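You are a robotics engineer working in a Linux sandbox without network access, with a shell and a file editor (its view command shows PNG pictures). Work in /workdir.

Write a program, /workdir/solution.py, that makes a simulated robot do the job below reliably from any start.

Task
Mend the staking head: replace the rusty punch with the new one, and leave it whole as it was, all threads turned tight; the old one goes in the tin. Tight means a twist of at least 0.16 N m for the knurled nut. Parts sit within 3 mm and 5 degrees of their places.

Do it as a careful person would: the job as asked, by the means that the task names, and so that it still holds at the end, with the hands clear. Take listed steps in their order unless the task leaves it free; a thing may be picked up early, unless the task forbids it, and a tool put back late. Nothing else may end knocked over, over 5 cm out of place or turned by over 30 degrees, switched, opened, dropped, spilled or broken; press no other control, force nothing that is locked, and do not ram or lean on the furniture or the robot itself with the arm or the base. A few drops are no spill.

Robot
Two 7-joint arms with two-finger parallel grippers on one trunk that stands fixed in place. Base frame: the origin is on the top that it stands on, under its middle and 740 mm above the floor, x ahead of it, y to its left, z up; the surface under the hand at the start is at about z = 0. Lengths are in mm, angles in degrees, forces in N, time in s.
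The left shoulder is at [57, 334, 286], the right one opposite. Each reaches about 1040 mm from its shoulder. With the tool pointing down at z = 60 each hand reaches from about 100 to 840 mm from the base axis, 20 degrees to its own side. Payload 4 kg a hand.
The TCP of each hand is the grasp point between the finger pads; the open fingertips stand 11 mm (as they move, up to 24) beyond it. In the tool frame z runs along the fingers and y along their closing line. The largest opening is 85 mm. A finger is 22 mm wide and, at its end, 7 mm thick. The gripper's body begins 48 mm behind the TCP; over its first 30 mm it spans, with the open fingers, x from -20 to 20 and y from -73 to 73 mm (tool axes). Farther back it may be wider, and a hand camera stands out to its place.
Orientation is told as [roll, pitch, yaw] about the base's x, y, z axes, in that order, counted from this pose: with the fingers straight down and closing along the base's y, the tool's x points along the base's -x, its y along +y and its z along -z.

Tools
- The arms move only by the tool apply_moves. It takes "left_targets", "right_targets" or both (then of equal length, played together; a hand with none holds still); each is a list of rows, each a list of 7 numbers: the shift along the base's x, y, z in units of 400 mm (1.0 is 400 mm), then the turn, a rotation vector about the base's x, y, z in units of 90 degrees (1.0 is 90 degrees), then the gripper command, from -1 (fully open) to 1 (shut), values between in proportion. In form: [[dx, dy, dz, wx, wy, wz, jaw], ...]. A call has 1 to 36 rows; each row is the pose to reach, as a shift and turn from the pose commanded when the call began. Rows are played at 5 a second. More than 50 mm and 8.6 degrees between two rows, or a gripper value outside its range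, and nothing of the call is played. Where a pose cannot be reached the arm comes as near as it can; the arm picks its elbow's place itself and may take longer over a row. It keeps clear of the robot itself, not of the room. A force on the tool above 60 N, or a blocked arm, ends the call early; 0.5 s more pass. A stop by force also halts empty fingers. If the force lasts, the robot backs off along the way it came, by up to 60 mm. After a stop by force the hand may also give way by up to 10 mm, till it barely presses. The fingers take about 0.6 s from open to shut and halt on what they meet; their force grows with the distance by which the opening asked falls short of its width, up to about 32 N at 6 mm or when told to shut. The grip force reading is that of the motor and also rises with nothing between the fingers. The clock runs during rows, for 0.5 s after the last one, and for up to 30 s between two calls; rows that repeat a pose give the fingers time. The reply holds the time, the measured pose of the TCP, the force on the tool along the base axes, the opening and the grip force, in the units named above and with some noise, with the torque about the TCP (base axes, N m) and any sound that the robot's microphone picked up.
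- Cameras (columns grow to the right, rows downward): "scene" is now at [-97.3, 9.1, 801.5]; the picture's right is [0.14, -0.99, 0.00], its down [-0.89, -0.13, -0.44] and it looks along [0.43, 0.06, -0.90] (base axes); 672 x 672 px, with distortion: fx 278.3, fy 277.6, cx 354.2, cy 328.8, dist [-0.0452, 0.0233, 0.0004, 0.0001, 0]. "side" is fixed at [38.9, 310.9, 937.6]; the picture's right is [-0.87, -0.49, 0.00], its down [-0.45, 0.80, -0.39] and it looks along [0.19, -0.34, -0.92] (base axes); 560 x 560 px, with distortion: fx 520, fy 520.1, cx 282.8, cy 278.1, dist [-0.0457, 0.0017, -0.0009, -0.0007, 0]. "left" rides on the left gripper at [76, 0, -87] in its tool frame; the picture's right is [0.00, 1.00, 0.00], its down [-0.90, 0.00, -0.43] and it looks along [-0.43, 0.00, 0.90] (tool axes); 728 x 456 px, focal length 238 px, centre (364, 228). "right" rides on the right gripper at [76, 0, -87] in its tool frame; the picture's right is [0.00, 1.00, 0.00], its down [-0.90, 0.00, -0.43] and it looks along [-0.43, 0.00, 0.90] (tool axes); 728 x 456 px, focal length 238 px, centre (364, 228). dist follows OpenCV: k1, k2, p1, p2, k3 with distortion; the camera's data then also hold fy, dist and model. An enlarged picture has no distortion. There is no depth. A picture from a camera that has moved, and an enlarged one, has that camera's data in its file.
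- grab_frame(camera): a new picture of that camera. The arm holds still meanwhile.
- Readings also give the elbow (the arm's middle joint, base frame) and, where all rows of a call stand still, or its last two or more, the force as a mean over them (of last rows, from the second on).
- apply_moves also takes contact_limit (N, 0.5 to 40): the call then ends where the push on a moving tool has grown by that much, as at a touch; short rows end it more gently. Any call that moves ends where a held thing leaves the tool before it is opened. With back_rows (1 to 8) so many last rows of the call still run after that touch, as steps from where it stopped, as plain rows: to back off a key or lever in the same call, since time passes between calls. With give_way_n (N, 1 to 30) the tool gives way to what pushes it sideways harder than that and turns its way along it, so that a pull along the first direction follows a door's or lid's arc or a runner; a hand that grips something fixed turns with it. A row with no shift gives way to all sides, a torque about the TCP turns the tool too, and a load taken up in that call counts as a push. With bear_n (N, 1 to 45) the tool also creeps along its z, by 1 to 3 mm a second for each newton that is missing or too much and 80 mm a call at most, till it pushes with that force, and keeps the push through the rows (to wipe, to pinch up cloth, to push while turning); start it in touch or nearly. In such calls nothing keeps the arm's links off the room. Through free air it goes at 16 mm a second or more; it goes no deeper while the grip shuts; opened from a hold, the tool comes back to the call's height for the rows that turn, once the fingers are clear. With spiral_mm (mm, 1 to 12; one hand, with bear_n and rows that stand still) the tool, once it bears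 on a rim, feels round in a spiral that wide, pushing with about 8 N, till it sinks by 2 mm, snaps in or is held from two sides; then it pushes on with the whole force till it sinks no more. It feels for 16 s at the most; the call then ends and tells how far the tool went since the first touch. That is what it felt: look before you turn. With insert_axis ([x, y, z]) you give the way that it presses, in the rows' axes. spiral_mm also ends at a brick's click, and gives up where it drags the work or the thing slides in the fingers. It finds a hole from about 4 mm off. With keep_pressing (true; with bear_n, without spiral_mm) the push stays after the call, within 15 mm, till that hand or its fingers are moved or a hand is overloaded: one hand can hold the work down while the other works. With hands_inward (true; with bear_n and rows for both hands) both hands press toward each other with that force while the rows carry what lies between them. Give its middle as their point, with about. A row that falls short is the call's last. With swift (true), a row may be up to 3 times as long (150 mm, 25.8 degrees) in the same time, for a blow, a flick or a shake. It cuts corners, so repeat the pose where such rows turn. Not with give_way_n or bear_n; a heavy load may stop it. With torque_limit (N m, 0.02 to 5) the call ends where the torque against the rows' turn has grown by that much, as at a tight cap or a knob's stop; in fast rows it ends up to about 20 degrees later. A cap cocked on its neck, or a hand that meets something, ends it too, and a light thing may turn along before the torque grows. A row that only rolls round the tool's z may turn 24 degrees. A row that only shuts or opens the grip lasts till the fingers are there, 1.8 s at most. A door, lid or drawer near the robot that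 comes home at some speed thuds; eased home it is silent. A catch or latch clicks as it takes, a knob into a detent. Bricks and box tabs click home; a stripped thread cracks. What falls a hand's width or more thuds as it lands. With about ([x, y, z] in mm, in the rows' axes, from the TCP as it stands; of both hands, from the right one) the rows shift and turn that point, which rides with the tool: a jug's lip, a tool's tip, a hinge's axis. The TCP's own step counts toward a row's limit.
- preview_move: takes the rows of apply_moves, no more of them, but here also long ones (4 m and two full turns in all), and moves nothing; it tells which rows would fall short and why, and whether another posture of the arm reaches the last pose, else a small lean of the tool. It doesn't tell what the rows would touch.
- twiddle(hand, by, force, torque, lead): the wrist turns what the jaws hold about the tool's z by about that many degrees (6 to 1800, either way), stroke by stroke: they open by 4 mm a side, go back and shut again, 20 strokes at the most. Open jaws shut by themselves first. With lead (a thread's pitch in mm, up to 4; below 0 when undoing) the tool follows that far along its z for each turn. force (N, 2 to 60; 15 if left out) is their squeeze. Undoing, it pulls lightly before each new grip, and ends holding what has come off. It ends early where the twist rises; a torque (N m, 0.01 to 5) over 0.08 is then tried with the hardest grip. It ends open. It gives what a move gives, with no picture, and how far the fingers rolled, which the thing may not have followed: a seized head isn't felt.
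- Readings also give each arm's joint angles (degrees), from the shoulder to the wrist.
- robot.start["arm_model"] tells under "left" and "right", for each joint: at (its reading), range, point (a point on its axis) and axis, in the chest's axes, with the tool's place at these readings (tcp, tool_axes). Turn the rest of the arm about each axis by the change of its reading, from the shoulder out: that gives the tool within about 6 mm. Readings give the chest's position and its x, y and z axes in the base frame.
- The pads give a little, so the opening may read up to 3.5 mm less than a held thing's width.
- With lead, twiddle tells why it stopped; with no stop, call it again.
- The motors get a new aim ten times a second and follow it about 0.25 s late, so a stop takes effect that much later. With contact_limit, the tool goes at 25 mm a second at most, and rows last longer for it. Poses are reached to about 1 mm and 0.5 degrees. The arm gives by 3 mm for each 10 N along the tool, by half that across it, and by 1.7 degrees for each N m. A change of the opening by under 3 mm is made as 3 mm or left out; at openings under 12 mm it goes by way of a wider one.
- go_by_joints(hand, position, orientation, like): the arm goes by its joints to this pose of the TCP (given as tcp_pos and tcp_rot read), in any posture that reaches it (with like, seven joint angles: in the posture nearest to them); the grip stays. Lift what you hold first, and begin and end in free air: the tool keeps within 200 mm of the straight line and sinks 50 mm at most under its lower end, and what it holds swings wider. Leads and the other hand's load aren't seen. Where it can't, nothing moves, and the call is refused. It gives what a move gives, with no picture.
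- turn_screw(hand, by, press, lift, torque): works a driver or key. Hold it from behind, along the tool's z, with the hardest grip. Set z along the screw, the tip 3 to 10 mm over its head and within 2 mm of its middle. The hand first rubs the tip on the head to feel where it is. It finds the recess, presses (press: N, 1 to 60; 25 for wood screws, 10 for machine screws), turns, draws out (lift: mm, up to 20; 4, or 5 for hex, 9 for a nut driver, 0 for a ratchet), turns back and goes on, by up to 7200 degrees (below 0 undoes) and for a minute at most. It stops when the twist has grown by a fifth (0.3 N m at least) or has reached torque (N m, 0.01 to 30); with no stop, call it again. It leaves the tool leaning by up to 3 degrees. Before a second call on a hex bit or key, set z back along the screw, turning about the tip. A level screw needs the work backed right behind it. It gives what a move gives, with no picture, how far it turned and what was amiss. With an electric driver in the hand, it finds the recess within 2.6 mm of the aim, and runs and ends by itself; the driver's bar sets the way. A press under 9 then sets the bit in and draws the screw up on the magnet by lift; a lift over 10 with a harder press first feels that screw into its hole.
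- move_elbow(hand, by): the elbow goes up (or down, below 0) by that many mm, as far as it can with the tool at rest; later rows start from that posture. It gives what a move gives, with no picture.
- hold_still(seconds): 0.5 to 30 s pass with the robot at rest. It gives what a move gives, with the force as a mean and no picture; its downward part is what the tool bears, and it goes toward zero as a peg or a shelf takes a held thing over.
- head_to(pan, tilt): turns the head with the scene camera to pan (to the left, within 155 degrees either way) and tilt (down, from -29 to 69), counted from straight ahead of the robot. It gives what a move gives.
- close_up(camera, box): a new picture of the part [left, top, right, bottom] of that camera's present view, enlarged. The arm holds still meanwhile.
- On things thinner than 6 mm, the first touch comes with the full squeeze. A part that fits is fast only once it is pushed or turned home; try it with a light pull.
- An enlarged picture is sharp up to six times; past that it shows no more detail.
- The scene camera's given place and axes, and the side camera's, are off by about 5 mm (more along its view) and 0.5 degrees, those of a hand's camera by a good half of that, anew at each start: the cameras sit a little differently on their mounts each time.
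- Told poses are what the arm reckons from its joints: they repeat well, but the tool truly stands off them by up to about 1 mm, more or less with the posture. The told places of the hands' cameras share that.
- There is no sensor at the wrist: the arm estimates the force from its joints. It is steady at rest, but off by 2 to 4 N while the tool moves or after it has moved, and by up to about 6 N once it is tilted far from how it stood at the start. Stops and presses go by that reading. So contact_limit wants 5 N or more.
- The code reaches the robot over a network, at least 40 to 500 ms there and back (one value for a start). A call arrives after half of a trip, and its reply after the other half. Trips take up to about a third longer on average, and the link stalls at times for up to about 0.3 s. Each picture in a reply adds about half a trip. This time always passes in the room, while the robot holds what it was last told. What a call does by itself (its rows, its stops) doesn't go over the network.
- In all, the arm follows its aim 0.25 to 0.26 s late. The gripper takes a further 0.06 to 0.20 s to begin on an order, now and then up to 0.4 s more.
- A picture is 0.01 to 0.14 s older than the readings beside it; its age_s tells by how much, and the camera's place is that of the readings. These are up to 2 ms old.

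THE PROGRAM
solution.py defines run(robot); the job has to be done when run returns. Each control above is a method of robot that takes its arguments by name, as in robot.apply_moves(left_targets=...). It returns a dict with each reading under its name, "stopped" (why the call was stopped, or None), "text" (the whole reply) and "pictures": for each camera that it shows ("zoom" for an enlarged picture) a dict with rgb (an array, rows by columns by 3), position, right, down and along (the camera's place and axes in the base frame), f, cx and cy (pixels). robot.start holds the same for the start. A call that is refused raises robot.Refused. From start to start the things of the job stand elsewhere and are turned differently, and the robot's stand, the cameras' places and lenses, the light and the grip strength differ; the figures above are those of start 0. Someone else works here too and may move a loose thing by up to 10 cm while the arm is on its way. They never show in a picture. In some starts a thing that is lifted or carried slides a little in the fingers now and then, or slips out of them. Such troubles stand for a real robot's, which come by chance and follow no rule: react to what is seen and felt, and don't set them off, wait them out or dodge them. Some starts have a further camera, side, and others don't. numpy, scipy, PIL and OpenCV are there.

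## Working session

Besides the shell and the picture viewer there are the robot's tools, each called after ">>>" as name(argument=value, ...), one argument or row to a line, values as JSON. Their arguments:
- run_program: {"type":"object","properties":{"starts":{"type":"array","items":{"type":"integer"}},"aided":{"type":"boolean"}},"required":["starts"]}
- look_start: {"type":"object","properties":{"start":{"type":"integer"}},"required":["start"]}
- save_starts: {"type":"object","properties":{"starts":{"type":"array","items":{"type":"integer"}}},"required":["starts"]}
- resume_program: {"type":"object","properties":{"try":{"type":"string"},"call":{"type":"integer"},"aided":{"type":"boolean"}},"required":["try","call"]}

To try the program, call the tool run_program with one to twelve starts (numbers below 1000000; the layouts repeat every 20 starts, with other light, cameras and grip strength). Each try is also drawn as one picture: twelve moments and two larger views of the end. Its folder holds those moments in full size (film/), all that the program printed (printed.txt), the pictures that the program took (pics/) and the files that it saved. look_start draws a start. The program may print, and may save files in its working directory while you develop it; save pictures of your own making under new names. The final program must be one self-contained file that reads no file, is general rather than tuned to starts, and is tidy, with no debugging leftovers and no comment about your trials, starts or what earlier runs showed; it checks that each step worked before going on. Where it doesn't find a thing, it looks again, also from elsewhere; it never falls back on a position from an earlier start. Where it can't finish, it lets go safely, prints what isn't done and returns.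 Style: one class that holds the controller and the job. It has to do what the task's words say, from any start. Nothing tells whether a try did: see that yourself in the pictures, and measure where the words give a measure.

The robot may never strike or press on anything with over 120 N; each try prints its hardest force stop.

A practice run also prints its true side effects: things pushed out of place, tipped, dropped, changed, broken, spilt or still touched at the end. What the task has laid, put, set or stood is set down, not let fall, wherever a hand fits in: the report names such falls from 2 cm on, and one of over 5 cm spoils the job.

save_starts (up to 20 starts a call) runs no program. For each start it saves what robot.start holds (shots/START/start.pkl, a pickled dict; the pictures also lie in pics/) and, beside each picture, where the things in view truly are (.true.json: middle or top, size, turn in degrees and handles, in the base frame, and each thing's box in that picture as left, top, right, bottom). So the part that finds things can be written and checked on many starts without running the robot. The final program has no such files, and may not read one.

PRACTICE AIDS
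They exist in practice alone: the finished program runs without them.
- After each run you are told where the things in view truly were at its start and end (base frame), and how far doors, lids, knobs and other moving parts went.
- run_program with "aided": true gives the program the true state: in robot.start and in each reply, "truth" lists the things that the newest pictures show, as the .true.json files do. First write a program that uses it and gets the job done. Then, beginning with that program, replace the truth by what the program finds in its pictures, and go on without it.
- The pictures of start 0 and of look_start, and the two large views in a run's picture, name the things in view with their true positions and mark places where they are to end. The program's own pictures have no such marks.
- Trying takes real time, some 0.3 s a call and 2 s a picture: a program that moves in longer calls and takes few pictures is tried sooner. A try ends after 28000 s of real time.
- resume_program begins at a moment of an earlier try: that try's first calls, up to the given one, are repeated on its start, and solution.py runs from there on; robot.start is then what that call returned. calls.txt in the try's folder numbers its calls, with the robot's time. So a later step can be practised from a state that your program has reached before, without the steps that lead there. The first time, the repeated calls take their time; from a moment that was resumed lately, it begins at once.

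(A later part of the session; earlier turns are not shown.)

```bash
cd /workdir; sed -n 720,1110p dev/core.py
```

```text
        return False

    def lower(self, goal, force, slack=1.5):
        """Go straight down till a touch; tell whether it got to within the slack of the goal."""
        for _ in range(3):
            start = self.stance()[2]
            self.move([np.r_[goal[:2], start, goal[3:]], goal], step=2 if self.held else 4, contact_limit=force)
            if self.stance()[2] < goal[2] + slack:
                return True
            if self.stance()[2] > start - 1.5 or force > 10:
                break
        return False

    def fingers(self, opening):
        self.openings[self.hand] = opening
        self.stay()

    def stay(self, **options):
        row = [0] * 6 + [1 - 2 * self.openings[self.hand] / WIDE_OPEN]
        self.call('apply_moves', **{f'{self.hand}_targets': [row] * 2}, **options)

    def clear_height(self, stance):
        return stance[2] + CLEAR_HEIGHT - self.lowest(stance)

    def rise(self):
        if not self.held and self.openings[self.hand] == 0:
            self.fingers(min(max(self.width() + 18, 32), WIDE_OPEN))
        now = self.stance()
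        if now[2] < self.clear_height(now):
            self.move([np.r_[now[:2], self.clear_height(now), now[3:]]], step=20)

    def turn_toward(self, goal):
        """The turn to the yaw of a stance that leaves the last joint nearest to the middle of its range."""
        now = self.stance()
        side = 1 if self.hand == 'right' else -1
        drift = self.wrap(self.easy_yaw(self.hand, goal) - self.easy_yaw(self.hand, now))
        roll = self.readings[f'{self.hand}_joint angles'][6] - side * drift
        turn = self.wrap(goal[3] - now[3])
        return min((turn - 360, turn, turn + 360), key=lambda option: abs(roll + side * option))

    def route(self, goal, onward=()):
        """A way to a stance above everything on the bench that the arm can follow, or None."""
        now = self.stance()
        height = max(self.clear_height(now), self.clear_height(goal))
        first = np.r_[now[:2], max(now[2], height), now[3:]]
        last = np.r_[goal[:2], max(goal[2], height), now[3] + self.turn_toward(goal), goal[4]]
        for bend in (0, 120):
            goals = [first + (last - first) * share + [bend * (0 < share < 1), 0, 0, 0, 0]
                     for share in (0, 1 / 3, 2 / 3, 1)] + [goal]
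            text = self.call('preview_move', **self.rows(self.between(goals + list(onward), 300, 60)))['text']
            if 'every row is in reach' in text:
                return goals
            if 'no clear posture' in text:
                break
        return None

    def go_best(self, options, lift, back=0, way_out=0, required=True):
        """Go over the cheapest (cost, stance, opening) that the arm reaches and can rise from; return where it hovers."""
        for cost, stance, opening in sorted(options, key=lambda option: option[0])[:40]:
            if not np.isfinite(cost):
                break
            hover = stance + [*back * self.heading(stance[3]) + UP * lift, 0, 0]
            goals = self.route(hover, [self.raised(stance, lift), stance, self.raised(stance, way_out)])
            if goals:
                self.move(goals[:-1])
                self.openings[self.hand] = opening
                self.move(goals[-1:], step=25)
                return hover
        if required:
            self.stuck = self.hand
            raise RuntimeError('no clear way leads there')
        return None

    def go_with_best_hand(self, options, lift, onward=None, way_out=0):
        """The same with the hand that has it easier there and at the place to go on to; None if neither gets there."""
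        priced = {}
        for hand in self.shoulders:
            extra = 25 * (hand != self.hand)
            if onward is not None:
                extra += self.strain(hand, np.r_[onward[:2], 60, 0, 0]) / 2 + 400 * (hand == self.stuck)
            priced[hand] = [(cost + extra + self.effort(hand, stance), stance, opening)
                            for cost, stance, opening in options if np.isfinite(cost)]
        for hand in sorted(filter(priced.get, priced), key=lambda name: min(option[0] for option in priced[name])):
            self.use(hand)
            hover = self.go_best(priced[hand], lift, way_out=way_out, required=False)
            if hover is not None:
                return hover
        return None

    def use(self, hand):
        if hand != self.hand:
            self.park()
            self.hand = hand
        if hand not in self.mounts:
            self.calibrate()

    def park(self):
        """Take the hand to its own side, with the elbow out of the other arm's way."""
        if self.hand in self.parked:
            return
        self.rise()
        side = np.sign(self.shoulders[self.hand][1])
        at, joints = np.multiply(PARK_AT, [1, side, 1]), np.multiply(PARK_JOINTS, [side, 1, 1, 1, 1, 1, 1])
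        yaw = float(self.easy_yaw(self.hand, at))
        goals = self.route(np.r_[at, yaw, 0]) or self.route(np.r_[at, self.stance()[3], 0])
        if goals:
            self.move(goals)
        else:
            self.call('apply_moves', **self.rows(self.between([self.stance() * [1, 1, 0, 1, 0] + [0, 0, at[2], 0, 0]], 40, 7.5)))
        if not goals or np.abs(self.readings[f'{self.hand}_joint angles'] - joints).max() > 40:
            self.call('go_by_joints', hand=self.hand, position=at.tolist(), orientation=[0, 0, yaw], like=joints.tolist())
        self.parked.add(self.hand)

    def park_both(self):
        working = self.hand
        for hand in sorted(self.shoulders, key=lambda name: -abs(self.readings[f'{name}_tcp_pos'][1])):
            self.hand = hand
            self.park()
        self.hand = working

    # ------------------------------------------------------------------ pictures

    def picture(self, camera, box=None):
        """A picture with its camera; a hand camera's place is corrected by its calibration."""
        if box is None:
            data = self.call('grab_frame', camera=camera)['pictures'][camera]
        else:
            data = self.call('close_up', camera=camera, box=[float(edge) for edge in box])['pictures']['zoom']
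        view = Record(rgb=np.ascontiguousarray(data['rgb']), f=data['f'], centre=np.array([data['cx'], data['cy']]) - 0.5,
                      eye=np.array(data['position'], float), tool=None, near=None, enough=30, width=self.width(),
                      axes=np.array([data['right'], data['down'], data['along']], float))
        if camera in self.mounts:
            axes = Rotation.from_matrix(view.axes.T @ CAMERA_AXES).as_matrix()
            view.tool = (view.eye - axes @ CAMERA_AT, axes)
            view.eye, view.axes = view.tool[0] + axes @ self.mounts[camera][0], self.mounts[camera][1] @ axes.T
        return view

    def close_view(self, point, size):
        """An enlarged picture from the hand that shows so many mm round a point."""
        origin, axes = self.tool()
        at, looks = self.mounts[self.hand]
        local = looks @ ((point - origin) @ axes - at)
        lens = self.lenses[self.hand]
        frame = np.array(lens['rgb'].shape[1::-1], float)
        half = np.clip(size * lens['f'] * np.linalg.norm(local) / local[2] ** 2, 42, frame[1] / 2) * frame / frame[1]
        middle = np.clip(local[:2] / local[2] * lens['f'] + [lens['cx'], lens['cy']], half, frame - half)
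        return self.picture(self.hand, [*(middle - half), *(middle + half)])

    def scene_view(self):
        self.park_both()
        lens = self.lenses['scene']
        half = 0.55 * lens['f']
        view = self.picture('scene', [lens['cx'] - half, lens['cy'] - half, lens['cx'] + half, lens['cy'] + half])
        view.eye[:2] += self.scene_error
        return view

    @staticmethod
    def project(view, points):
        local = (points - view.eye) @ view.axes.T
        return local[..., :2] / local[..., 2:].clip(1) * view.f + view.centre

    def flatten(self, view, image, height):
        """An image of a view laid on the map, as if all in it were at one height."""
        pixels = self.project(view, np.dstack([MAP, np.full(MAP.shape[:2], height)])).astype(np.float32)
        return cv2.remap(image, pixels[..., 0], pixels[..., 1], cv2.INTER_LINEAR)

    @staticmethod
    def coloured(view, colour):
        hsv = cv2.cvtColor(cv2.blur(view.rgb, (3, 3)), cv2.COLOR_RGB2HSV).astype(np.float32)
        low, high = COLOURS['bench']
        bench = (hsv[..., 0] > low[0]) & (hsv[..., 0] < high[0]) & (hsv[..., 1] > low[1])
        hsv[..., 2] /= np.median(hsv[..., 2][bench]) if bench.mean() > 0.03 else 100
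        return np.float32(cv2.inRange(hsv, *COLOURS[colour]) > 0)

    @staticmethod
    def mean_over(layer, pattern):
        return cv2.filter2D(np.float32(layer), -1, np.float32(pattern) / pattern.sum(), borderType=cv2.BORDER_CONSTANT)

    @staticmethod
    def depth_in(region):
        """For each cell of a region on the map, the distance to its border."""
        return cv2.distanceTransform(np.uint8(region), cv2.DIST_L2, 3).clip(0, 500) * CELL

    def ring_mean(self, layer, inner, outer):
        span = np.arange(-int(outer / CELL), int(outer / CELL) + 1) * CELL
        radius = np.hypot(*np.meshgrid(span, span))
        return self.mean_over(layer, (radius >= inner) & (radius <= outer))

    # ------------------------------------------------------------------ the layout of the bench

    def find_layout(self):
        """Look from the head, and from other angles as long as something is missing."""
        self.park_both()
        self.head = self.tin = self.block = None
        for pan, tilt in ((0, 69), (35, 66), (-35, 66), (0, 52)):
            self.call('head_to', pan=pan, tilt=tilt)
            self.pan = pan
            view = self.scene_view()
            self.find_head(view)
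            if self.head is not None:
                self.tin = self.tin or self.find_tin(view)
                self.block = self.block or self.find_block(view)
                if self.tin and self.block:
                    break
        else:
            raise RuntimeError('not all of them are in view')
        self.map_bench(view)
        seen_at = self.head[:2].copy()
        if not self.look_from_above(self.head + UP * 120, on_head=True) or self.see_on_head(CAP, 28) is None:
            raise RuntimeError('the hand camera does not see the cap')
        self.scene_error += self.head[:2] - seen_at
        view.eye[:2] += self.head[:2] - seen_at
        self.map_bench(view)
        self.first_view = view
        self.places[NEW] = (np.r_[self.block.at, BLOCK_FLOOR], LEVEL)

    def survey(self):
        """Take a new look at the bench, on which things may have been moved."""
        view = self.scene_view()
        self.find_head(view)
        self.map_bench(view)
        return view

    def find_head(self, view):
        """Place the head by its dark square plate with bench round it, unless it is known better."""
        bench = self.flatten(view, self.coloured(view, 'bench'), PLATE_TOP)
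        plate = self.flatten(view, self.coloured(view, 'slate'), PLATE_TOP) * (1 - bench)
        plate[np.linalg.norm(MAP, axis=2) < 70] = 0
        span = np.arange(-110, 111, CELL)
        offsets = np.stack(np.meshgrid(span, span, indexing='ij'), -1)
        found = []
        for yaw in range(0, 90, 5):
            edge = self.distance(self.prism((0, 0), 0, (60, 60), yaw=yaw), offsets)
            score = self.mean_over(plate, np.abs(edge + 8) < 8) * self.mean_over(bench, np.abs(edge - 8) < 8)
            found.append((score.max(), MAP[np.unravel_index(score.argmax(), score.shape)], yaw))
        score, at, yaw = max(found, key=lambda entry: entry[0])
        if score > 0.4:
            self.head_yaw = yaw
            if self.head is None or np.linalg.norm(at - self.head[:2]) > 7:
                self.head = np.r_[at, 0.0]

    def rectangles(self, view, colour, top, closing):
        """The footprints of upright things of one colour: (middle, sides with the longer first, yaw)."""
        mask = self.coloured(view, colour)
        layer = np.uint8(self.flatten(view, mask, 0) * self.flatten(view, mask, top) > 0.5)
        layer = cv2.morphologyEx(layer, cv2.MORPH_OPEN, np.ones((2, 2), np.uint8))
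        count, labels = cv2.connectedComponents(cv2.dilate(layer, np.ones((closing, closing), np.uint8)))
        for label in range(1, count):
            points = MAP[(labels == label) & (layer > 0)]
            if len(points) > 300:
                middle, sides, yaw = cv2.minAreaRect(np.float32(points))
                yield np.array(middle), np.sort(sides)[::-1], yaw + 90 * (sides[0] < sides[1])

    def find_tin(self, view):
        for middle, sides, yaw in self.rectangles(view, 'orange', TIN_TOP, 15):
            if np.abs(sides - [130, 100]).max() < 22:
                return self.prism(middle, TIN_TOP, (55, 40), 10, yaw)
        return None

    def find_block(self, view):
        """A white block of the right size with bench round it."""
        bench = self.ring_mean(self.flatten(view, self.coloured(view, 'bench'), 0), 54, 64)
        found = [(np.abs(sides - [70, 60]).max() + 30 * (1 - self.on_map(bench, middle)), middle, yaw)
                 for middle, sides, yaw in self.rectangles(view, 'white', BLOCK_TOP, 3)]
        misfit, middle, yaw = min(found, key=lambda entry: entry[0], default=(np.inf, None, None))
        return self.prism(middle, BLOCK_TOP, (35, 30), yaw=yaw) if misfit < 30 else None

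    def find_tin_from_hand(self):
        for lift in (0, 110, 100):
            if lift:
                self.move([self.raised(self.stance(), lift)])
            tin = self.find_tin(self.picture(self.hand))
            if tin:
                self.tin = tin
                return
        raise RuntimeError('the tin is not seen from the hand')

    def map_bench(self, view):
        """Note the tin, the block, the bare bench, its outline and the leaflet: a big white sheet that shows the cap."""
        self.tin, self.block = self.find_tin(view) or self.tin, self.find_block(view) or self.block
        flat = self.flatten(view, view.rgb, 0)
        bench = self.flatten(view, self.coloured(view, 'bench'), 0) * (1 - self.unlike(flat, cv2.medianBlur(flat, 15)))
        self.free = self.depth_in(self.ring_mean(bench, 0, 4) > 0.65)
        outline = cv2.convexHull(cv2.findNonZero(np.uint8(self.free > 12)))
        self.inside = self.depth_in(np.pad(cv2.fillConvexPoly(np.zeros(bench.shape), outline, 1)[1:-1, 1:-1], 1)) + 12
        yellow = self.flatten(view, self.coloured(view, 'yellow'), 0)
        white = np.uint8(self.flatten(view, self.coloured(view, 'white'), 0) > 0.5)
        white[np.linalg.norm(MAP - self.head[:2], axis=2) < 90] = 0
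        outside = np.ones_like(white)
        for contour in cv2.findContours(cv2.morphologyEx(white, cv2.MORPH_CLOSE, np.ones((3, 3), np.uint8)),
                                        cv2.RETR_EXTERNAL, cv2.CHAIN_APPROX_SIMPLE)[0]:
            sheet = cv2.fillPoly(np.zeros_like(white), [contour], 1) > 0
            if sheet.sum() * CELL ** 2 > 15000 and yellow[sheet].sum() * CELL ** 2 > 400:
                outside[sheet] = 0
        self.leaflet = self.depth_in(outside)

    # ------------------------------------------------------------------ finding a part again

    def search(self, part):
        """Look on the head from two sides, then over the bench; a poor match counts only once nothing better shows."""
        view, yaw = self.survey(), None
        for _ in range(2 * self.belongs_on_top(part)):
            self.look_from_above(self.head + UP * 120, on_head=True, not_from=yaw)
            yaw, pose = self.stance()[3], self.see_on_head(part, 16)
            if pose is not None:
                self.stack.append(part)
                return pose
        pose, quality = None, FIT_OK
        for count, point in enumerate(self.candidates(part, view)):
            pose, quality = max((pose, quality), self.identify(part, point), key=lambda fit: fit[1])
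            if pose is not None and quality > FIT_SURE - 0.025 * count:
                break
        if pose is None:
            raise RuntimeError(f'the {part} is not found')
        return pose

    def candidates(self, part, view):
        """Places where a part may be, from the head's view and then from the hand's; each is brought into sight."""
        homes = {NEW: [np.r_[self.block.at, BLOCK_TOP]], OLD: [np.r_[self.tin.at, TIN_FLOOR]]}
        for point in self.sightings(part, view, 4) + homes.get(part, []):
            if self.look_from_above(point):
                yield point
        for radius, yaw in product((60, 200), (0, 90, -90, 180)):
            if self.look_from_above(self.head + radius * self.heading(yaw) + UP * PLATE_TOP):
                yield from self.sightings(part, self.picture(self.hand), 4)

    def belongs_on_top(self, part):
        return len(self.stack) == {OLD: 0, NEW: 0, COLLAR: 1, NUT: 2, CAP: 3}[part]

    def look_from_above(self, point, on_head=False, not_from=None):
        """Bring a hand camera to where it sees a point; tell whether that worked."""
        options = []
        for yaw in range(0, 360, 30):
            for pitch in (0, 25, -25):
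                stance = np.array([max(point[0], 80), point[1], 0, yaw, pitch], float)
                stance[2] = self.clear_height(stance) + 15
                sight = np.linspace(stance[:3] + self.frame(stance) @ CAMERA_AT, point, 30)
                prisms = [prism for prism in self.obstacles(on_head=on_head) if prism.top > point[2] + 5]
                hidden = 3 * max(20 - self.gap(sight, prisms, point), 0)
                repeated = 150 * (not_from is not None and abs(self.wrap(yaw - not_from)) < 80)
                options.append((self.crowding(stance, None, 70) + hidden + repeated, stance, 70))
        return self.go_with_best_hand(options, 0) is not None

    def sightings(self, part, view, count):
        """The likeliest places of a part in a view: spots of its size that stand out and were not there at first."""
        spec = PARTS[part]
        height = spec.radius
        flat = self.flatten(view, view.rgb, height)
        usual = cv2.medianBlur(flat, 2 * int(spec.radius * 1.3 + 6) + 1)
        odd = self.unlike(flat, usual) * (0.3 + self.flatten(view, self.coloured(view, spec.colour), height))
        known = np.zeros(view.rgb.shape[:2], np.uint8)
        if view.tool is None:
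            odd *= self.unlike(flat, self.flatten(view, self.first_view.rgb, height))
        else:
            known[int(0.64 * len(known)):] = 1
        solids = [self.prism_of(other, pose) for other, pose in self.places.items()
                  if pose is not None and other not in self.stack]
        spans = [(prism.at, 0, prism.top, prism.radius + prism.half.max()) for prism in solids + self.head_fittings()]
        for at, low, high, radius in spans + [(self.head[:2], BODY_TOP, self.stack_top(), 19)]:
            ring = [at + (radius + 3) * self.heading(yaw)[:2] for yaw in range(0, 360, 30)]
            outline = self.project(view, np.array([(*xy, z) for xy in ring for z in (low, high)]))
            cv2.fillConvexPoly(known, cv2.convexHull(np.int32(outline.clip(-5000, 5000))), 1)
        odd *= self.flatten(view, 1 - np.float32(known), height) * (self.leaflet > 0) * (self.inside > 12) * (MAP[..., 0] > 0)
        odd /= 1 + (np.linalg.norm(MAP - self.head[:2], axis=2) / 400) ** 2
        size = 0.7 * spec.radius / CELL
        score = cv2.GaussianBlur(odd, (0, 0), size) - cv2.GaussianBlur(odd, (0, 0), 4 * size)
        points = []
        while len(points) < count and score.max() > 0.02:
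            at = MAP[np.unravel_index(score.argmax(), score.shape)]
            score[np.linalg.norm(MAP - at, axis=2) < 15 + spec.radius] = 0
            ray = (np.r_[at, height] - view.eye) / (height - view.eye[2])
            tops = [prism.top for prism in self.platforms()
                    if self.distance(prism, (view.eye + ray * (prism.top + height - view.eye[2]))[:2]) < 0]
            ground = max(tops, default=0)
            points.append(np.r_[(view.eye + ray * (ground + height - view.eye[2]))[:2], ground])
        return points

    @staticmethod
    def unlike(image, other):
        """From 0 to 1, how much two images differ beyond their exposure."""
        ratio = np.log((np.float32(image) + 20) / (np.float32(other) + 20))
        ratio -= np.median(ratio[image.max(2) > 0], 0)
        return np.clip((np.abs(ratio).max(2) - 0.1) / 0.25, 0, 1)

    def identify(self, part, point):
        """The best pose of a part near a point, whether it stands, lies or leans on something, and its quality."""
        spec = PARTS[part]
        reach = 14 + spec.length / 4
        view = self.close_view(point + UP * spec.radius, reach + spec.length * 0.6)
        view.enough = 130
        ray = (point + UP * spec.radius - view.eye) / (point[2] + spec.radius - view.eye[2])
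```

```bash
cd /workdir; sed -n 1110,1470p dev/core.py
```

```text
        ray = (point + UP * spec.radius - view.eye) / (point[2] + spec.radius - view.eye[2])

        def lying(ground, slope):
            height = ground + (spec.radius + slope * spec.length / 2) / np.hypot(1, slope)
            middle = view.eye + ray * (height - view.eye[2])
            axes = [self.axes_along(self.heading(yaw) + UP * rise) for yaw in range(0, 360, 10) for rise in {slope, -slope}]
            return [(middle - axis[:, 2] * spec.length / 2, axis) for axis in axes]

        kinds = []
        for ground in {0} | {prism.top for prism in self.platforms() if self.distance(prism, point[:2]) < 15}:
            base = view.eye + ray * (ground + spec.radius - view.eye[2]) - UP * spec.radius
            kinds += [[(base, LEVEL)], lying(ground, 0)]
            if part == NEW and ground == BLOCK_TOP:
                kinds.append([(np.r_[base[:2], BLOCK_FLOOR], LEVEL)])
        if any(abs(self.distance(prism, point[:2])) < spec.length / 2 for prism in self.platforms()):
            kinds += [lying(0, slope) for slope in spec.slopes]
        fits = []
        for poses in kinds:
            pose, quality = self.fit_loose(view, part, poses, reach)
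            contrast = self.share(view, part, pose, spec.colour) - self.share(view, part, pose, spec.colour, 2.2)
            doubts = sum(np.linalg.norm(miss[:2] - self.middle(part, pose)[:2]) < 25 for miss in self.misses)
            fits.append((pose, quality * self.could_rest(part, pose) + 0.3 * (contrast - 0.3) - 0.06 * doubts))
        return max(fits, key=lambda fit: fit[1])

    def could_rest(self, part, pose):
        """Whether a part has something under it and is not inside another thing."""
        spec, middle, low, rise = PARTS[part], self.middle(part, pose), self.bottom(part, pose), pose[1][2, 2]
        if part == NEW and self.stands(pose) and self.distance(self.block, middle[:2]) < -5:
            return low > BLOCK_FLOOR - 3.5
        if self.leans(pose) and abs(rise) < 0.85:
            upper_end = middle + np.sign(rise) * pose[1][:, 2] * spec.length / 2
            return low < 5 and any(self.distance(prism, upper_end[:2]) < 3 < self.distance(prism, middle[:2]) + 6
                                   for prism in self.platforms())
        tops = [prism.top for prism in self.platforms() if self.distance(prism, middle[:2]) < 5]
        return (low < 3.5 or any(abs(low - top) < 3.5 for top in tops)) and all(
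            self.distance(prism, middle[:2]) > 0.6 * spec.radius * (prism.top > middle[2]) - 5
            for prism in self.obstacles(part) if prism.top > low + 3.5 and prism is not self.tin)

    # ------------------------------------------------------------------ measuring parts

    def see_loose(self, part, pose, reach):
        """The exact pose of a part that should be within reach of a given one, or None."""
        view = self.close_view(self.middle(part, pose), reach + PARTS[part].length * 0.45 + PARTS[part].radius)
        seen, quality = self.fit_loose(view, part, [pose], reach)
        as_expected = np.linalg.norm(self.middle(part, seen) - self.middle(part, pose)) < 2.5
        return seen if quality > FIT_OK - 0.1 * as_expected else None

    def fit_loose(self, view, part, poses, reach):
        """Fit a part that rests on a flat top, also end for end; return its pose and the quality."""
        spec, leaning = PARTS[part], self.leans(poses[0])
        standing = self.stands(poses[0]) and not leaning
        sunk = part == NEW and standing and self.distance(self.block, poses[0][0][:2]) < 5
        shape = 'glint' if part == NEW and not standing else spec.shape
        model = Record(solids=[(shape, 0)], others=[], floor=BLOCK_TOP if sunk else -np.inf)
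        tilt, lift = (0.01, 1) if standing else (0.06, 1.5) if leaning else (0.004, 0.2)
        freedom = self.freedom(np.diag([3, 3, lift]), np.diag([tilt, tilt, 0 if standing else 0.15]))
        pose, quality = self.fit(view, model, poses, LEVEL[:2], reach, freedom)
        if not standing:
            turned = self.turned(pose, self.middle(part, pose), UP, range(-6, 7, 3))
            pose, quality = self.fit(view, model, turned, LEVEL[:2], 2.5, freedom)
        flipped = (pose[0] + pose[1][:, 2] * spec.length, pose[1] * [1, -1, -1])
        if part == COLLAR and pose[1][2, 2] < -0.7:
            pose = flipped
        elif part in (CAP, NUT):
            pose, quality = max((pose, quality), self.fit(view, model, [flipped], LEVEL[:2], 1.5, freedom),
                                key=lambda fit: fit[1] + 0.04 * (fit[0] is pose))
        return pose, quality * self.colour_fits(view, part, pose)

    def colour_fits(self, view, part, pose):
        """Whether a fitted part has its colour: this tells brass from screw heads and rust from steel."""
        if part == NEW:
            return self.share(view, part, pose, 'orange') < 0.6
        return part == NUT or self.share(view, part, pose, PARTS[part].colour) > 0.15

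    def share(self, view, part, pose, colour, scale=1):
        """How much of a part's thick end has a colour, with its girth scaled."""
        spec, mask = PARTS[part], np.zeros(view.rgb.shape[:2], np.uint8)
        ring = [scale * spec.radius * self.heading(yaw) + UP * z
                for yaw in range(0, 360, 30) for z in (0, min(spec.length, 5 * spec.radius))]
        outline = self.project(view, pose[0] + np.array(ring) @ pose[1].T)
        cv2.fillConvexPoly(mask, cv2.convexHull(np.int32(outline.clip(-5000, 5000))), 1)
        return (self.coloured(view, colour) * mask).sum() / max(mask.sum(), 1)

    def view_of_head(self, reach=8):
        top = self.stack_top()
        return self.close_view(self.head + UP * (top + BODY_TOP) / 2, reach + 22 + 0.3 * (top - BODY_TOP))

    def find_axis(self, view, reach, covered_by=None):
        """Place the head by the holder and the parts that sit on it; tell whether that worked."""
        solids = [('holder', 0)] + [(PARTS[part].shape, PARTS[part].seat) for part in self.stack if part != covered_by]
        others = [(PARTS[covered_by].shape, (self.head + UP * PARTS[covered_by].seat, LEVEL))] if covered_by else []
        if self.held:
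            others.append((PARTS[self.held.part].shape, self.held_pose(self.stance())))
        model = Record(solids=solids, others=others, floor=-np.inf)
        pose, quality = self.fit(view, model, [(self.head * [1, 1, 0], LEVEL)], LEVEL[:2], reach,
                                 self.freedom(np.diag([3, 3, 1]), np.zeros((0, 3))))
        if quality > FIT_OK - 0.1:
            self.head = pose[0]
        return quality > FIT_OK - 0.1

    def see_on_head(self, part, reach=6):
        """The pose of a part on top of the head, or None if it is not there."""
        spec = PARTS[part]
        view = self.view_of_head(reach) if part in self.stack else self.close_view(self.head + UP * 112, 62)
        centred = part != CAP and self.find_axis(view, min(reach, 8), covered_by=part)
        below = [('holder', (self.head, LEVEL))]
        below += [(PARTS[other].shape, (self.head + UP * PARTS[other].seat, LEVEL)) for other in self.stack if other != part]
        model = Record(solids=[(spec.shape, 0)], others=below, floor=-np.inf)
        poses = [(self.head + UP * (spec.seat + rise), LEVEL) for rise in np.arange(0, 13, 1.5 if centred else 4)]
        play = 0.4 if centred else 3
        pose, quality = self.fit(view, model, poses, LEVEL[:2], 0.5 if centred else reach,
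                                 self.freedom(np.diag([play, play, 3]), 0.005 * LEVEL[:2]))
        if quality < FIT_OK - 0.16 * centred or not self.colour_fits(view, part, pose):
            return None
        if not centred:
            self.head[:2] = pose[0][:2]
        rise = pose[0][2] - self.head[2] - spec.seat
        return self.head + UP * (spec.seat + rise * (rise > SEAT_PLAY)), LEVEL

    def check_hold(self):
        """See how the part sits in the fingers; tell whether it has slid."""
        part, spec = self.held.part, PARTS[self.held.part]
        view = self.close_view(self.middle(part, self.held_pose(self.stance())), 12 + spec.length * 0.4 + spec.radius)
        origin, axes = view.tool
        pose, has_slid = self.fit_held(view, spec, (origin + axes @ self.held.pose[0], axes @ self.held.pose[1]))
        self.held = self.grasp(part, pose, view.tool)
        return has_slid

    def fit_held(self, view, spec, expected):
        """Fit a held part where it should be, and where its weight may have drawn and turned it."""
        x, y, z = view.tool[1].T
        across = np.cross(y, UP)
        model = Record(solids=[(spec.shape, 0)], others=[], floor=-np.inf)
        kept, kept_quality = self.fit(view, model, [expected], [x, z], 0.3,
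                                      self.freedom([0.3 * x, 0.3 * y, 0.3 * z], [0.01 * x, 0.004 * y]))
        pivot = view.tool[0] + z * (self.tip(view.width) - 6)
        turned = self.turned((expected[0] - 5 * UP, expected[1]), pivot - 5 * UP, y, range(-30, 31, 5))
        slid, slid_quality = self.fit(view, model, turned, [0.3 * across, UP], 8,
                                      self.freedom([0.6 * across, 0.3 * y, 2 * UP], [0.01 * x, 0.03 * y]))
        has_slid = slid_quality > max(kept_quality + 0.1, FIT_OK - 0.1)
        return slid if has_slid else kept, has_slid

    # ------------------------------------------------------------------ calibrating a hand camera

    def calibrate(self):
        """Find the camera's true place on the hand from how it sees the finger pads against the bench."""
        at = np.r_[max(self.head[0], 220), self.head[1] / 2, 235]
        options = []
        for yaw in range(0, 360, 30):
            behind = at[:2] + np.outer([130, 180, 230], self.heading(yaw)[:2])
            stance = np.r_[at, yaw, 0]
            options.append((self.rate(stance) - self.on_map(self.free, behind).clip(0, 70).mean(), stance, WIDE_OPEN))
        for _ in range(3):
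            yaw = self.go_best(options, 0)[3]
            views = []
            for opening, box in ((85, (189, 230, 539, 449)), (40, (252, 225, 476, 365)), (14, (252, 225, 476, 365))):
                self.fingers(opening)
                views.append(self.picture(self.hand, box))
            mount, quality = self.fit_mount(views)
            if quality > FIT_OK:
                self.mounts[self.hand] = mount
                return
            options = [option for option in options if abs(self.wrap(option[1][3] - yaw)) > 45]
        raise RuntimeError(f'the {self.hand} camera does not see its fingers')

    def fit_mount(self, views):
        def edges(view, pose):
            points, tangents = self.pad_edges(view.width)
            return pose[0] + (points - CAMERA_AT) @ pose[1].T, tangents @ pose[1].T

        for view in views:
            view.eye, view.axes = CAMERA_AT, CAMERA_AXES
            self.find_edges(view)
        pose = (CAMERA_AT, LEVEL)
        for reach, count in ((12.5, 21), (1.5, 7)):
            shifts = self.grid(LEVEL, reach, count)
            score = sum(self.agreement(view, *edges(view, pose), shifts, max(2, reach / count * view.f / 100)) for view in views)
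            pose = (pose[0] + shifts[score.argmax()], LEVEL)
        pose = self.refine(views, edges, pose, self.freedom(3 * LEVEL, 0.006 * LEVEL))
        quality = np.mean([self.agreement(view, *edges(view, pose)) for view in views])
        return (CAMERA_AT + (CAMERA_AT - pose[0]) @ pose[1], CAMERA_AXES @ pose[1]), quality

    def pad_edges(self, width):
        """Points and tangents of the edges of the pads that their camera sees, in the tool frame."""
        end = self.tip(width) + 0.002 * width
        root, half, corner, y = end - PAD.length, PAD.half, PAD.corner, width / 2 + 0.075
        sight = CAMERA_AT[[0, 2]] - (half - corner, end - corner)
        grazing = np.arctan2(sight[1], sight[0]) + np.arccos(corner / np.linalg.norm(sight))
        x, z = half - corner + corner * np.cos(grazing), end - corner + corner * np.sin(grazing)
        lines = [((half, y + PAD.rubber, root + 1), (half, y + PAD.rubber, end - corner), 24),
                 ((half, y + PAD.thick, root + 1), (half, y + PAD.thick, end - corner), 24),
                 ((-half, y, root + 1), (-half, y, end - corner), 24),
                 ((half, y + PAD.rubber + 0.7, root), (half, y + PAD.thick - 0.7, root), 8),
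                 ((x, y + 0.7, z), (x, y + PAD.thick - 0.7, z), 12),
                 ((corner - half, y, end), (half - corner, y, end), 8)]
        arc = np.radians(np.linspace(10, 80, 8))
        points = np.vstack([np.linspace(a, b, count) for a, b, count in lines] + [
            np.c_[corner - half - corner * np.cos(arc), np.full(8, y), end - corner + corner * np.sin(arc)]])
        tangents = np.vstack([np.tile(np.subtract(b, a), (count, 1)) for a, b, count in lines] + [
            np.c_[np.sin(arc), np.zeros(8), np.cos(arc)]])
        return np.vstack([points, points * [1, -1, 1]]), np.vstack([tangents, tangents * [1, -1, 1]])

    # ------------------------------------------------------------------ fitting edges

    def fit(self, view, model, poses, directions, reach, freedom):
        """Search the poses, shifted along two directions, for the best fit of a model; return it and its quality."""
        def edges(_, pose):
            return self.model_edges(view, model, pose)

        self.find_edges(view)
        scale = view.f / np.linalg.norm(poses[0][0] + model.solids[-1][1] * UP - view.eye)
        step = max(reach / 14, 2 / scale)
        shifts = self.grid(directions, reach, 2 * int(reach / step) + 1)
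        starts = []
        for pose in poses:
            points, tangents = edges(view, pose)
            if len(points) >= 20:
                score = self.agreement(view, points, tangents, shifts, max(1.5, 0.6 * step * scale))
                starts.append((score.max(), (pose[0] + shifts[score.argmax()], pose[1])))
        fits = [(poses[0], 0.0)]
        shifts = self.grid(directions, min(2 * step, reach), 13)
        for _, pose in sorted(starts, key=lambda start: -start[0])[:3]:
            pose = (pose[0] + shifts[self.agreement(view, *edges(view, pose), shifts).argmax()], pose[1])
            pose = self.refine([view], edges, pose, freedom)
            fits.append((pose, self.agreement(view, *edges(view, pose))[0]))
        return max(fits, key=lambda fit: fit[1])

    @staticmethod
    def freedom(shifts, turns):
        """Motions of one standard deviation as rows of (shift in mm, turn in radians)."""
        return np.vstack([np.c_[shifts, np.zeros((len(shifts), 3))], np.c_[np.zeros((len(turns), 3)), turns]])

    @staticmethod
    def grid(directions, reach, count):
        steps = np.linspace(-reach, reach, count) if count > 1 else [0]
        return np.stack(np.meshgrid(*[steps] * len(directions)), -1).reshape(-1, len(directions)) @ np.array(directions)

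    @staticmethod
    def find_edges(view):
        """Add gradients to a view, and for each direction the distance to the nearest edge that runs so."""
        if view.near is not None:
            return
        image = cv2.GaussianBlur(np.sqrt(np.float32(view.rgb) + 6), (0, 0), 1.2)
        view.gx, view.gy = gx, gy = cv2.Sobel(image, cv2.CV_32F, 1, 0) / 8, cv2.Sobel(image, cv2.CV_32F, 0, 1) / 8
        view.noise = max(float(np.median(np.hypot(gx, gy).max(2))), 0.012)
        scaled = [np.int16(np.clip(gradient * 100 / view.noise, -2e4, 2e4)) for gradient in (gx, gy)]
        edge = cv2.Canny(*scaled, 250, 450, L2gradient=True) > 0
        heading = np.arctan2(2 * (gx * gy).sum(2), (gx ** 2 - gy ** 2).sum(2)) / (2 * np.pi) * EDGE_BINS
        view.near = np.stack([cv2.distanceTransform(
            np.uint8(~edge | (np.abs((heading - index + EDGE_BINS / 2) % EDGE_BINS - EDGE_BINS / 2) > 1.1)),
            cv2.DIST_L2, 3) for index in range(EDGE_BINS)]).clip(0, 100)

    def normals(self, view, points, tangents):
        along = self.project(view, points + 0.01 * tangents) - self.project(view, points)
        return along[:, ::-1] * [-1, 1] / (np.linalg.norm(along, axis=1, keepdims=True) + 1e-12)

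    def agreement(self, view, points, tangents, shifts=np.zeros((1, 3)), tolerance=1.5):
        """For each shift, the share of the model's edge points that lie on an edge of the picture."""
        normals = self.normals(view, points, tangents)
        bins = np.round(np.arctan2(normals[:, 1], normals[:, 0]) / np.pi * EDGE_BINS).astype(int) % EDGE_BINS
        pixels = np.round(self.project(view, points + shifts[:, None])).astype(int)
        inner = pixels.clip(0, np.array(view.rgb.shape[1::-1]) - 1)
        near = view.near[bins, inner[..., 1], inner[..., 0]]
        return ((pixels == inner).all(2) * np.exp(-0.5 * (near / tolerance) ** 2)).sum(1) / max(len(points), view.enough)

    def refine(self, views, edges, pose, freedom):
        """Move a pose within its freedom till the model's edges lie on the picture's (Gauss-Newton)."""
        moved = np.zeros(len(freedom))
        for reach in (6, 4, 3, 2, 2, 2):
            matrix, pull = np.eye(len(freedom)), -moved
            for view in views:
                points, tangents = edges(view, pose)
                if len(points) < 5:
                    continue
                normals = self.normals(view, points, tangents)
                offsets, weights = self.edge_offsets(view, points, normals, reach)
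                local = (points - view.eye) @ view.axes.T
                slopes = np.c_[normals, -(normals * local[:, :2]).sum(1) / local[:, 2]] * view.f / local[:, 2:] @ view.axes
                jacobian = np.c_[slopes, np.cross(points - pose[0], slopes)] @ freedom.T
                weighted = jacobian.T * weights / (1 + (2 * offsets / reach) ** 2) / 4
                matrix, pull = matrix + weighted @ jacobian, pull + weighted @ offsets
            step = np.linalg.solve(matrix, pull)
            moved = moved + step
            motion = step @ freedom
            pose = (pose[0] + motion[:3], Rotation.from_rotvec(motion[3:]).as_matrix() @ pose[1])
        return pose

    def edge_offsets(self, view, points, normals, reach):
        """For each point, the pixels along its normal to the best edge, and the weight of that edge."""
        steps = np.arange(-reach - 1, reach + 1.01, 0.5)
        at = np.float32(self.project(view, points)[:, None] + steps[:, None] * normals[:, None])
        gx, gy = (cv2.remap(gradient, at[..., 0], at[..., 1], cv2.INTER_CUBIC) for gradient in (view.gx, view.gy))
        across = np.linalg.norm(gx * normals[:, None, :1] + gy * normals[:, None, 1:], axis=2)
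        along = np.linalg.norm(gy * normals[:, None, :1] - gx * normals[:, None, 1:], axis=2)[:, 1:-1]
        before, peak, after = across[:, :-2], across[:, 1:-1], across[:, 2:]
        merit = ((peak >= before) & (peak > after) & (peak > 2 * along)) * peak ** 2 / (peak ** 2 + (6 * view.noise) ** 2)
        merit = merit * np.exp(-0.5 * (steps[1:-1] / reach) ** 2)
        best = np.arange(len(points)), merit.argmax(1)
        curve = np.minimum(before[best] - 2 * peak[best] + after[best], -1e-9)
        return steps[1:-1][best[1]] + 0.25 * (before[best] - after[best]) / curve * (merit[best] > 0), merit[best]

    def model_edges(self, view, model, pose):
        """Points and tangents of the rings and silhouettes of a model that a view shows."""
        solids = [(shape, (pose[0] + height * pose[1][:, 2], pose[1])) for shape, height in model.solids]
        points, tangents = [], []
        for shape, (origin, axes) in solids:
            local, along = self.outline(SHAPES[shape], (view.eye - origin) @ axes)
            points.append(origin + local @ axes.T)
            tangents.append(along @ axes.T)
        points, tangents = np.vstack(points), np.vstack(tangents)
        shown = ~self.hidden(view, points, solids + model.others) & (points[:, 2] > model.floor)
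        return points[shown], tangents[shown]

    @staticmethod
    def outline(shape, eye):
        """Points and tangents of a shape's sharp rings and of its silhouette from an eye."""
        points, tangents = [], []
        for height, radius, sharp in np.vstack([shape.outer, shape.bore]):
            if sharp:
                angles = np.linspace(0, 2 * np.pi, int(np.clip(9 * radius, 12, 72)), endpoint=False)
                points.append(np.c_[radius * np.cos(angles), radius * np.sin(angles), np.full(len(angles), height)])
                tangents.append(np.c_[-np.sin(angles), np.cos(angles), np.zeros(len(angles))])
        for (z0, r0, _), (z1, r1, _) in zip(shape.outer, shape.outer[1:]):
            cosine = (r0 + (r1 - r0) * (eye[2] - z0) / (z1 - z0)) / np.hypot(*eye[:2]) if z1 - z0 >= 2 else 1
            if abs(cosine) < 1:
                count = int(np.clip((z1 - z0) / 0.7, 2, 30))
                for angle in np.arctan2(eye[1], eye[0]) + np.array([-1, 1]) * np.arccos(cosine):
                    low, high = (np.array([r * np.cos(angle), r * np.sin(angle), z]) for z, r in ((z0, r0), (z1, r1)))
                    points.append(low + np.outer((np.arange(count) + 0.5) / count, high - low))
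                    tangents.append(np.tile(high - low, (count, 1)))
        return np.vstack(points), np.vstack(tangents)

    def hidden(self, view, points, solids):
        """Which points are out of the picture, behind a solid or behind the fingers."""
        pixels = self.project(view, points)
        hidden = ((pixels < 3) | (pixels > np.array(view.rgb.shape[1::-1]) - 4)).any(1)
        toward = (view.eye - points) / np.linalg.norm(view.eye - points, axis=1, keepdims=True)
        samples = points[:, None] + (0.3 * 1.13 ** np.arange(50))[:, None] * toward[:, None]
        for name, (origin, axes) in solids:
            local, shape, skin = (samples - origin) @ axes, SHAPES[name], 0.12
            height, radius = local[..., 2], np.hypot(local[..., 0], local[..., 1])
            outer = np.minimum(*(np.interp(height + shift, *shape.outer.T[:2], left=0, right=0) for shift in (-skin, skin)))
            bore = np.interp(height, *shape.bore.T[:2], left=-1, right=-1)
            hidden |= ((radius < outer - skin) & (radius > bore + skin)).any(1)
        eye, local = (view.eye - view.tool[0]) @ view.tool[1], (points - view.tool[0]) @ view.tool[1]
        z, y = self.tip(view.width), view.width / 2
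        for box in (((-11, y + 0.3, z - 38), (11, y + 7, z)), ((-7, y + 6, z - 38), (7, y + 13, z - 7)),
                    ((-19, y + 1, -70), (19, 70, z - 44)), ((-32, -40, -120), (32, 40, -62))):
            for side in ([1, 1, 1], [1, -1, 1]):
                crossings = (np.array(box)[:, None] - local * side) / ((eye - local) * side + 1e-9)
                hidden |= crossings.min(0).max(1).clip(0) < crossings.max(0).min(1)
        return hidden


def run(robot):
    Mender(robot).run()
```

```bash
cd /workdir; ls runs | tail -30; cat dev/harness.py; cat dev/f_drop.py; cat dev/lg.sh; cat dev/mk.sh
```

```text
027_start70
027_start71
027_start72
027_start73
027_start74
027_start75
028_start64
028_start66
028_start68
028_start69
028_start76
028_start77
028_start78
028_start79
028_start80
028_start82
028_start85
028_start91
029_start102
029_start111
029_start81
029_start83
029_start84
029_start86
029_start87
029_start88
029_start89
029_start90
029_start92
029_start95


# ---- development harness
import time, pickle, traceback, os
class Dev(Mender):
    def __init__(self, robot):
        if RESUME:
            self.__dict__.update(pickle.load(open('/workdir/runs/' + RESUME, 'rb'))); self.robot = robot; self.readings = robot.start
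            self.pan = getattr(self, 'pan', 0); self.misses = getattr(self, 'misses', []); self.parked = set()
        else:
            super().__init__(robot)
        self.n = 0; self.logf = open('dev.log', 'w'); self.truth = {}; self.views = []; self.k = 0; self.skip = FROM
    def dump(self):
        d = {k: v for k, v in vars(self).items() if k not in ('robot', 'logf', 'views', 'readings')}
        d['lenses'] = {k: dict(v, rgb=np.zeros(v['rgb'].shape[:2], bool)) for k, v in d['lenses'].items()}
        pickle.dump(d, open('state_%d.pkl' % self.n, 'wb'))
    def log(self, *a):
        print(self.n, 't%.0f' % self.readings['clock'], self.hand[0], *a, file=self.logf, flush=True)
    def call(self, name, **kw):
        self.n += 1
        try:
            r = super().call(name, **kw)
        except RuntimeError as e:
            self.log(name, 'RAISED', e); raise
        for t in r.get('truth', []):
            if 'centre' in t: self.truth[t['name']] = t
        opts = {k: v for k, v in kw.items() if 'targets' not in k and k not in ('box', 'hand')}
        extra = [l for l in r['text'].split('\n') if l.startswith('heard') or 'reach' in l or 'short' in l or 'rolled' in l]
        if name == 'preview_move':
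            if 'every row' not in r['text']: self.log('preview', r['text'][22:200])
        elif name not in ('close_up', 'grab_frame'):
            self.log(name, np.round(self.stance(), 1).tolist(), 'w', self.width(), 'F', self.readings[self.hand + '_contact_force'], 'J7', self.readings[self.hand + '_joint angles'][6], opts or '', (r['stopped'] or '')[:70], extra or '')
        return r
    def tr(self, part):
        t = self.truth.get(part); return (t['centre'], t['yaw'], t['tilt']) if t else ''
    def picture(self, camera, box=None):
        v = super().picture(camera, box); self.k += 1; v.k = self.k
        d = dict(vars(v)); d['rgb'] = cv2.imencode('.jpg', v.rgb, [1, 97])[1]; d['truth'] = dict(self.truth); self.views.append(d)
        return v
    def fit(self, view, model, poses, directions, reach, freedom):
        t = time.process_time(); pose, q = super().fit(view, model, poses, directions, reach, freedom)
        self.log('  fit v%d' % view.k, [s for s, _ in model.solids], 'n', len(poses), 'reach', reach, 'at', np.round(pose[0], 1).tolist(), 'axis', np.round(pose[1][:, 2], 2).tolist(), 'moved', np.round(pose[0] - poses[len(poses) // 2 if len(poses) == 13 else 0][0], 1).tolist(), 'q %.2f' % q, '%.1fs' % (time.process_time() - t))
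        self.views[view.k - 1].setdefault('fits', []).append(dict(model=vars(model), pose=pose, q=q, poses=poses, directions=directions, reach=reach, freedom=freedom, uv=self.project(view, self.model_edges(view, model, pose)[0])))
        return pose, q
    def fit_mount(self, views):
        m, q = super().fit_mount(views); self.log('mount', np.round(m[0] - CAMERA_AT, 1), 'q %.2f' % q); return m, q
    def check_hold(self):
        s = super().check_hold(); self.log('hold', self.held.part, np.round(self.held.pose[0], 1), 'pitch %.1f' % self.resting_pitch(self.held.pose)[0], 'SLID' if s else '', self.tr(self.held.part))
        if s: print('slid', self.held.part, self.n)
        return s
    def attempt(self, title, step, arguments):
        if self.skip and self.skip not in title: return True
        self.skip = None
        self.log('=====', title)
        if not RESUME and title[:3] in ('tak', 'put', 'fit'): self.dump()
        return super().attempt(title, step, arguments)
    def find_layout(self):
        super().find_layout(); self.log('layout', np.round(self.head), round(self.head_yaw), np.round(self.tin.at), np.round(self.block.at))
    def sightings(self, part, view, count):
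        p = super().sightings(part, view, count); self.log('sightings v%d' % view.k, part, np.round(p).tolist(), self.tr(part)); return p
    def search(self, part):
        print('search', part, self.n); self.log('SEARCH', part); p = super().search(part); self.log('found', np.round(self.middle(part, p), 1), np.round(p[1][:, 2], 2), self.tr(part)); return p
    def go_best(self, options, lift, back=0, way_out=0, required=True):
        h = super().go_best(options, lift, back, way_out, required)
        if h is not None:
            c = [o for o in options if np.allclose(o[1][3:], h[3:])]; self.log('  went cost %.0f (best %.0f) opening %.0f' % (min(o[0] for o in c), min(o[0] for o in options), self.openings[self.hand]))
        return h
    def make_room(self, part, pose):
        print('make room', part, self.n); self.log('MAKE ROOM', part); super().make_room(part, pose)
    def drop(self):
        """Fault injection: the part falls out of the fingers."""
        for jaw in (1 - 2 * (self.width() + 9) / 85, 1):
            self.robot.apply_moves(**{self.hand + '_targets': [[0] * 6 + [jaw]] * 2})
        self.n += 2; self.stay()
DEV = Dev
RESUME = FROM = None
def run(robot):
    d = DEV(robot)
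    try:
        d.run()
    except Exception:
        print(traceback.format_exc()[-900:])
    finally:
        pickle.dump(d.views, open('views.pkl', 'wb'))
class F(Dev):
    COUNT = 2
    def run(self):
        self.rng = np.random.default_rng(int(abs(sum(self.robot.start['left_tcp_pos']) * 1000 + self.robot.start['pictures']['left']['rgb'].sum())))
        carries = [('take off the ' + CAP), 'take off the ' + NUT, 'take off the ' + COLLAR, 'put the ' + OLD, 'fit the ' + NEW, 'fit the ' + COLLAR, 'fit the ' + NUT, 'fit the ' + CAP]
        w = np.array([1, 1, 1.3, 1.3, 2.2, 1.3, 1, 1]); self.plan = list(self.rng.choice(carries, self.COUNT, replace=False, p=w / w.sum())); self.armed = False
        super().run()
    def attempt(self, title, step, arguments):
        self.armed = any(title.startswith(p) for p in self.plan)
        return super().attempt(title, step, arguments)
    def call(self, name, **kw):
        key = self.hand + '_targets'
        if self.armed and self.held and name == 'apply_moves' and len(kw) == 1 and len(kw[key]) >= 5 and np.hypot(*kw[key][-1][:2]) * 400 > 60:
            rows = [list(r) for r in kw[key]][:30]; k = int(self.rng.integers(1, len(rows)))
            rows = rows[:k + 3] + [rows[min(k + 2, len(rows) - 1)]] * 5
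            rows = [r[:6] + [1 - 2 * (self.width() + 9) / 85 if k <= i < k + 4 else 1] for i, r in enumerate(rows)]
            self.armed = False; print('INJECT', self.held.part, self.n + 1); self.log('INJECT', self.held.part, k)
            try:
                super().call(name, **{key: rows}); self.stay()
            finally: pass
        return super().call(name, **kw)
DEV = F
# lg.sh run from to
awk -v a=$2 -v b=$3 '$1>=a && $1<=b' /workdir/runs/$1/dev.log | cut -c1-230 | sed 's/apply_moves/mv/; s/stopped in row/row/; s/(left hand): the force on the tool.*/TOUCH/; s/(right hand): the force on the tool.*/TOUCH/; s/contact_limit/cl/; s/, /,/g; s/ J7 [-0-9.]*//; s/-0.0,/0,/g; s/0.0,/0,/g'
cd /workdir/dev; cat core.py harness.py "$@" > ../solution.py; python3 -m pyflakes core.py 2>/dev/null; python3 -c "import ast;ast.parse(open('../solution.py').read())"
```

```bash
cd /workdir; grep -n "refused" runs/029_start90/dev.log | cut -c1-260; n=$(grep "refused" runs/029_start90/dev.log | head -1 | cut -d' ' -f1); sh dev/lg.sh 029_start90 $((n-10)) $((n+25)) | grep -v "  fit"; cat runs/029_start90/printed.txt | head -20
```

```text
367:293 t611 l go_by_joints RAISED go_by_joints was refused: it found no way there; nothing moved
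369:296 t614 l go_by_joints RAISED go_by_joints was refused: it found no way there; nothing moved
283 t592 l mv [339.2,171.2,27.4,59.9,19.9] w 48.9 F [0.2,-0.5,3.0] {'cl': 8}  
285 t594 l mv [339.3,171.1,27.4,59.9,19.9] w 29.1 F [0.5,-0.2,3.2]   
286 t596 l mv [339.0,171.3,41.9,59.9,19.9] w 29.1 F [-0.3,-1.0,-0.7] {'cl': 25}  
287 t596 l INJECT knurled nut 2
289 t603 l hold_still [319.2,148.1,191.4,64.6,19.9] w 0.0 F [1.2,1.2,1.0] {'seconds': 2}  
289 t603 l mv RAISED the knurled nut left the fingers
290 t604 l mv [319.2,148.1,191.4,64.6,19.9] w 32.0 F [1.2,1.3,1.1]   
292 t611 l mv [380.5,470.5,379.7,-156.5,-0.1] w 32.0 F [-3.3,-1.3,1.0]   
293 t611 l go_by_joints RAISED go_by_joints was refused: it found no way there; nothing moved
295 t614 l mv [380.2,470,380.8,-156.6,0.2] w 32.0 F [-2.7,-0.5,1.4]   
296 t614 l go_by_joints RAISED go_by_joints was refused: it found no way there; nothing moved
298 t617 l mv [379.9,470.3,379.8,-156.1,0.2] w 32.0 F [-1.9,0.3,1.8]   
299 t628 l go_by_joints [380.2,470.6,379.8,-156.5,0.1] w 32.0 F [-2.0,-1.2,-1.4] {'position': [380,470,380.0],'orientation': [0,-156.35746551663547],'like': [-23.0,5.0,0,88.0,0,88.0,0.0]}  
300 t628 l SEARCH knurled nut
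303 t636 l mv [168.2,-67.8,204.7,120.1,-0.1] w 32.0 F [-1.7,-1.2,-1.1]   
304 t638 l mv [168.2,-66.9,203.4,120.1,-0.1] w 69.9 F [-1.4,-2.0,-0.4]   
304 t638 l   went cost 1 (best 1) opening 70
307 t644 l mv [167.9,-68.1,204.0,29.7,0.1] w 69.9 F [0,-1.1,0.4]   
308 t645 l mv [167.6,-67.4,204.2,30.4,-0.1] w 69.9 F [-0.4,-0.8,0.4]   
308 t645 l   went cost 8 (best 8) opening 70
309 t645 l sightings v60 knurled nut [[356.0,186.0,0.0],[380,204.0,0.0],[202.0,-102.0,14.0],[332.0,168.0,0.0]] ([359.0,189.0,15.0],-48.0,90)
310 t645 l preview hort: row 7,8,9,10,11 (row 7: joint 6,7 at its end (1 is at the shoulder); short by 3.0 mm and 13.0 degrees; another posture of the arm reaches the last pose)
311 t645 l preview hort: row 7,8,9,10,11 (row 7: joint 6,7 at its end (1 is at the shoulder); short by 2.0 mm and 14.0 degrees; another posture of the arm reaches the last pose)
313 t651 l mv [356.9,185.5,204.0,60,0.1] w 69.9 F [-1.3,-0.6,0.2]   
314 t652 l mv [355.5,186.9,203.8,60,0.1] w 69.9 F [-1.1,-1.7,-0.3]   
314 t652 l   went cost 9 (best 9) opening 70
315 t652 l found [357.8 189.   15.4] [0.75 0.66 0.01] ([359.0,189.0,15.0],-48.0,90)
317 t658 l mv [363.6,195.2,189.3,41.3,59.8] w 69.9 F [1.6,-1.1,3.4]   
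318 t660 l mv [364.5,194.7,101.2,41.2,60.2] w 48.9 F [1.0,-0.4,4.6]   
318 t660 l   went cost 113 (best 113) opening 49
INJECT new punch 143
Trying to fit the new punch: the new punch left the fingers.
search new punch 148
INJECT knurled nut 288
Trying to fit the knurled nut: the knurled nut left the fingers.
Trying to fit the knurled nut: go_by_joints was refused: it found no way there; nothing moved.
Trying to fit the knurled nut: go_by_joints was refused: it found no way there; nothing moved.
search knurled nut 300
The staking head is mended.
```

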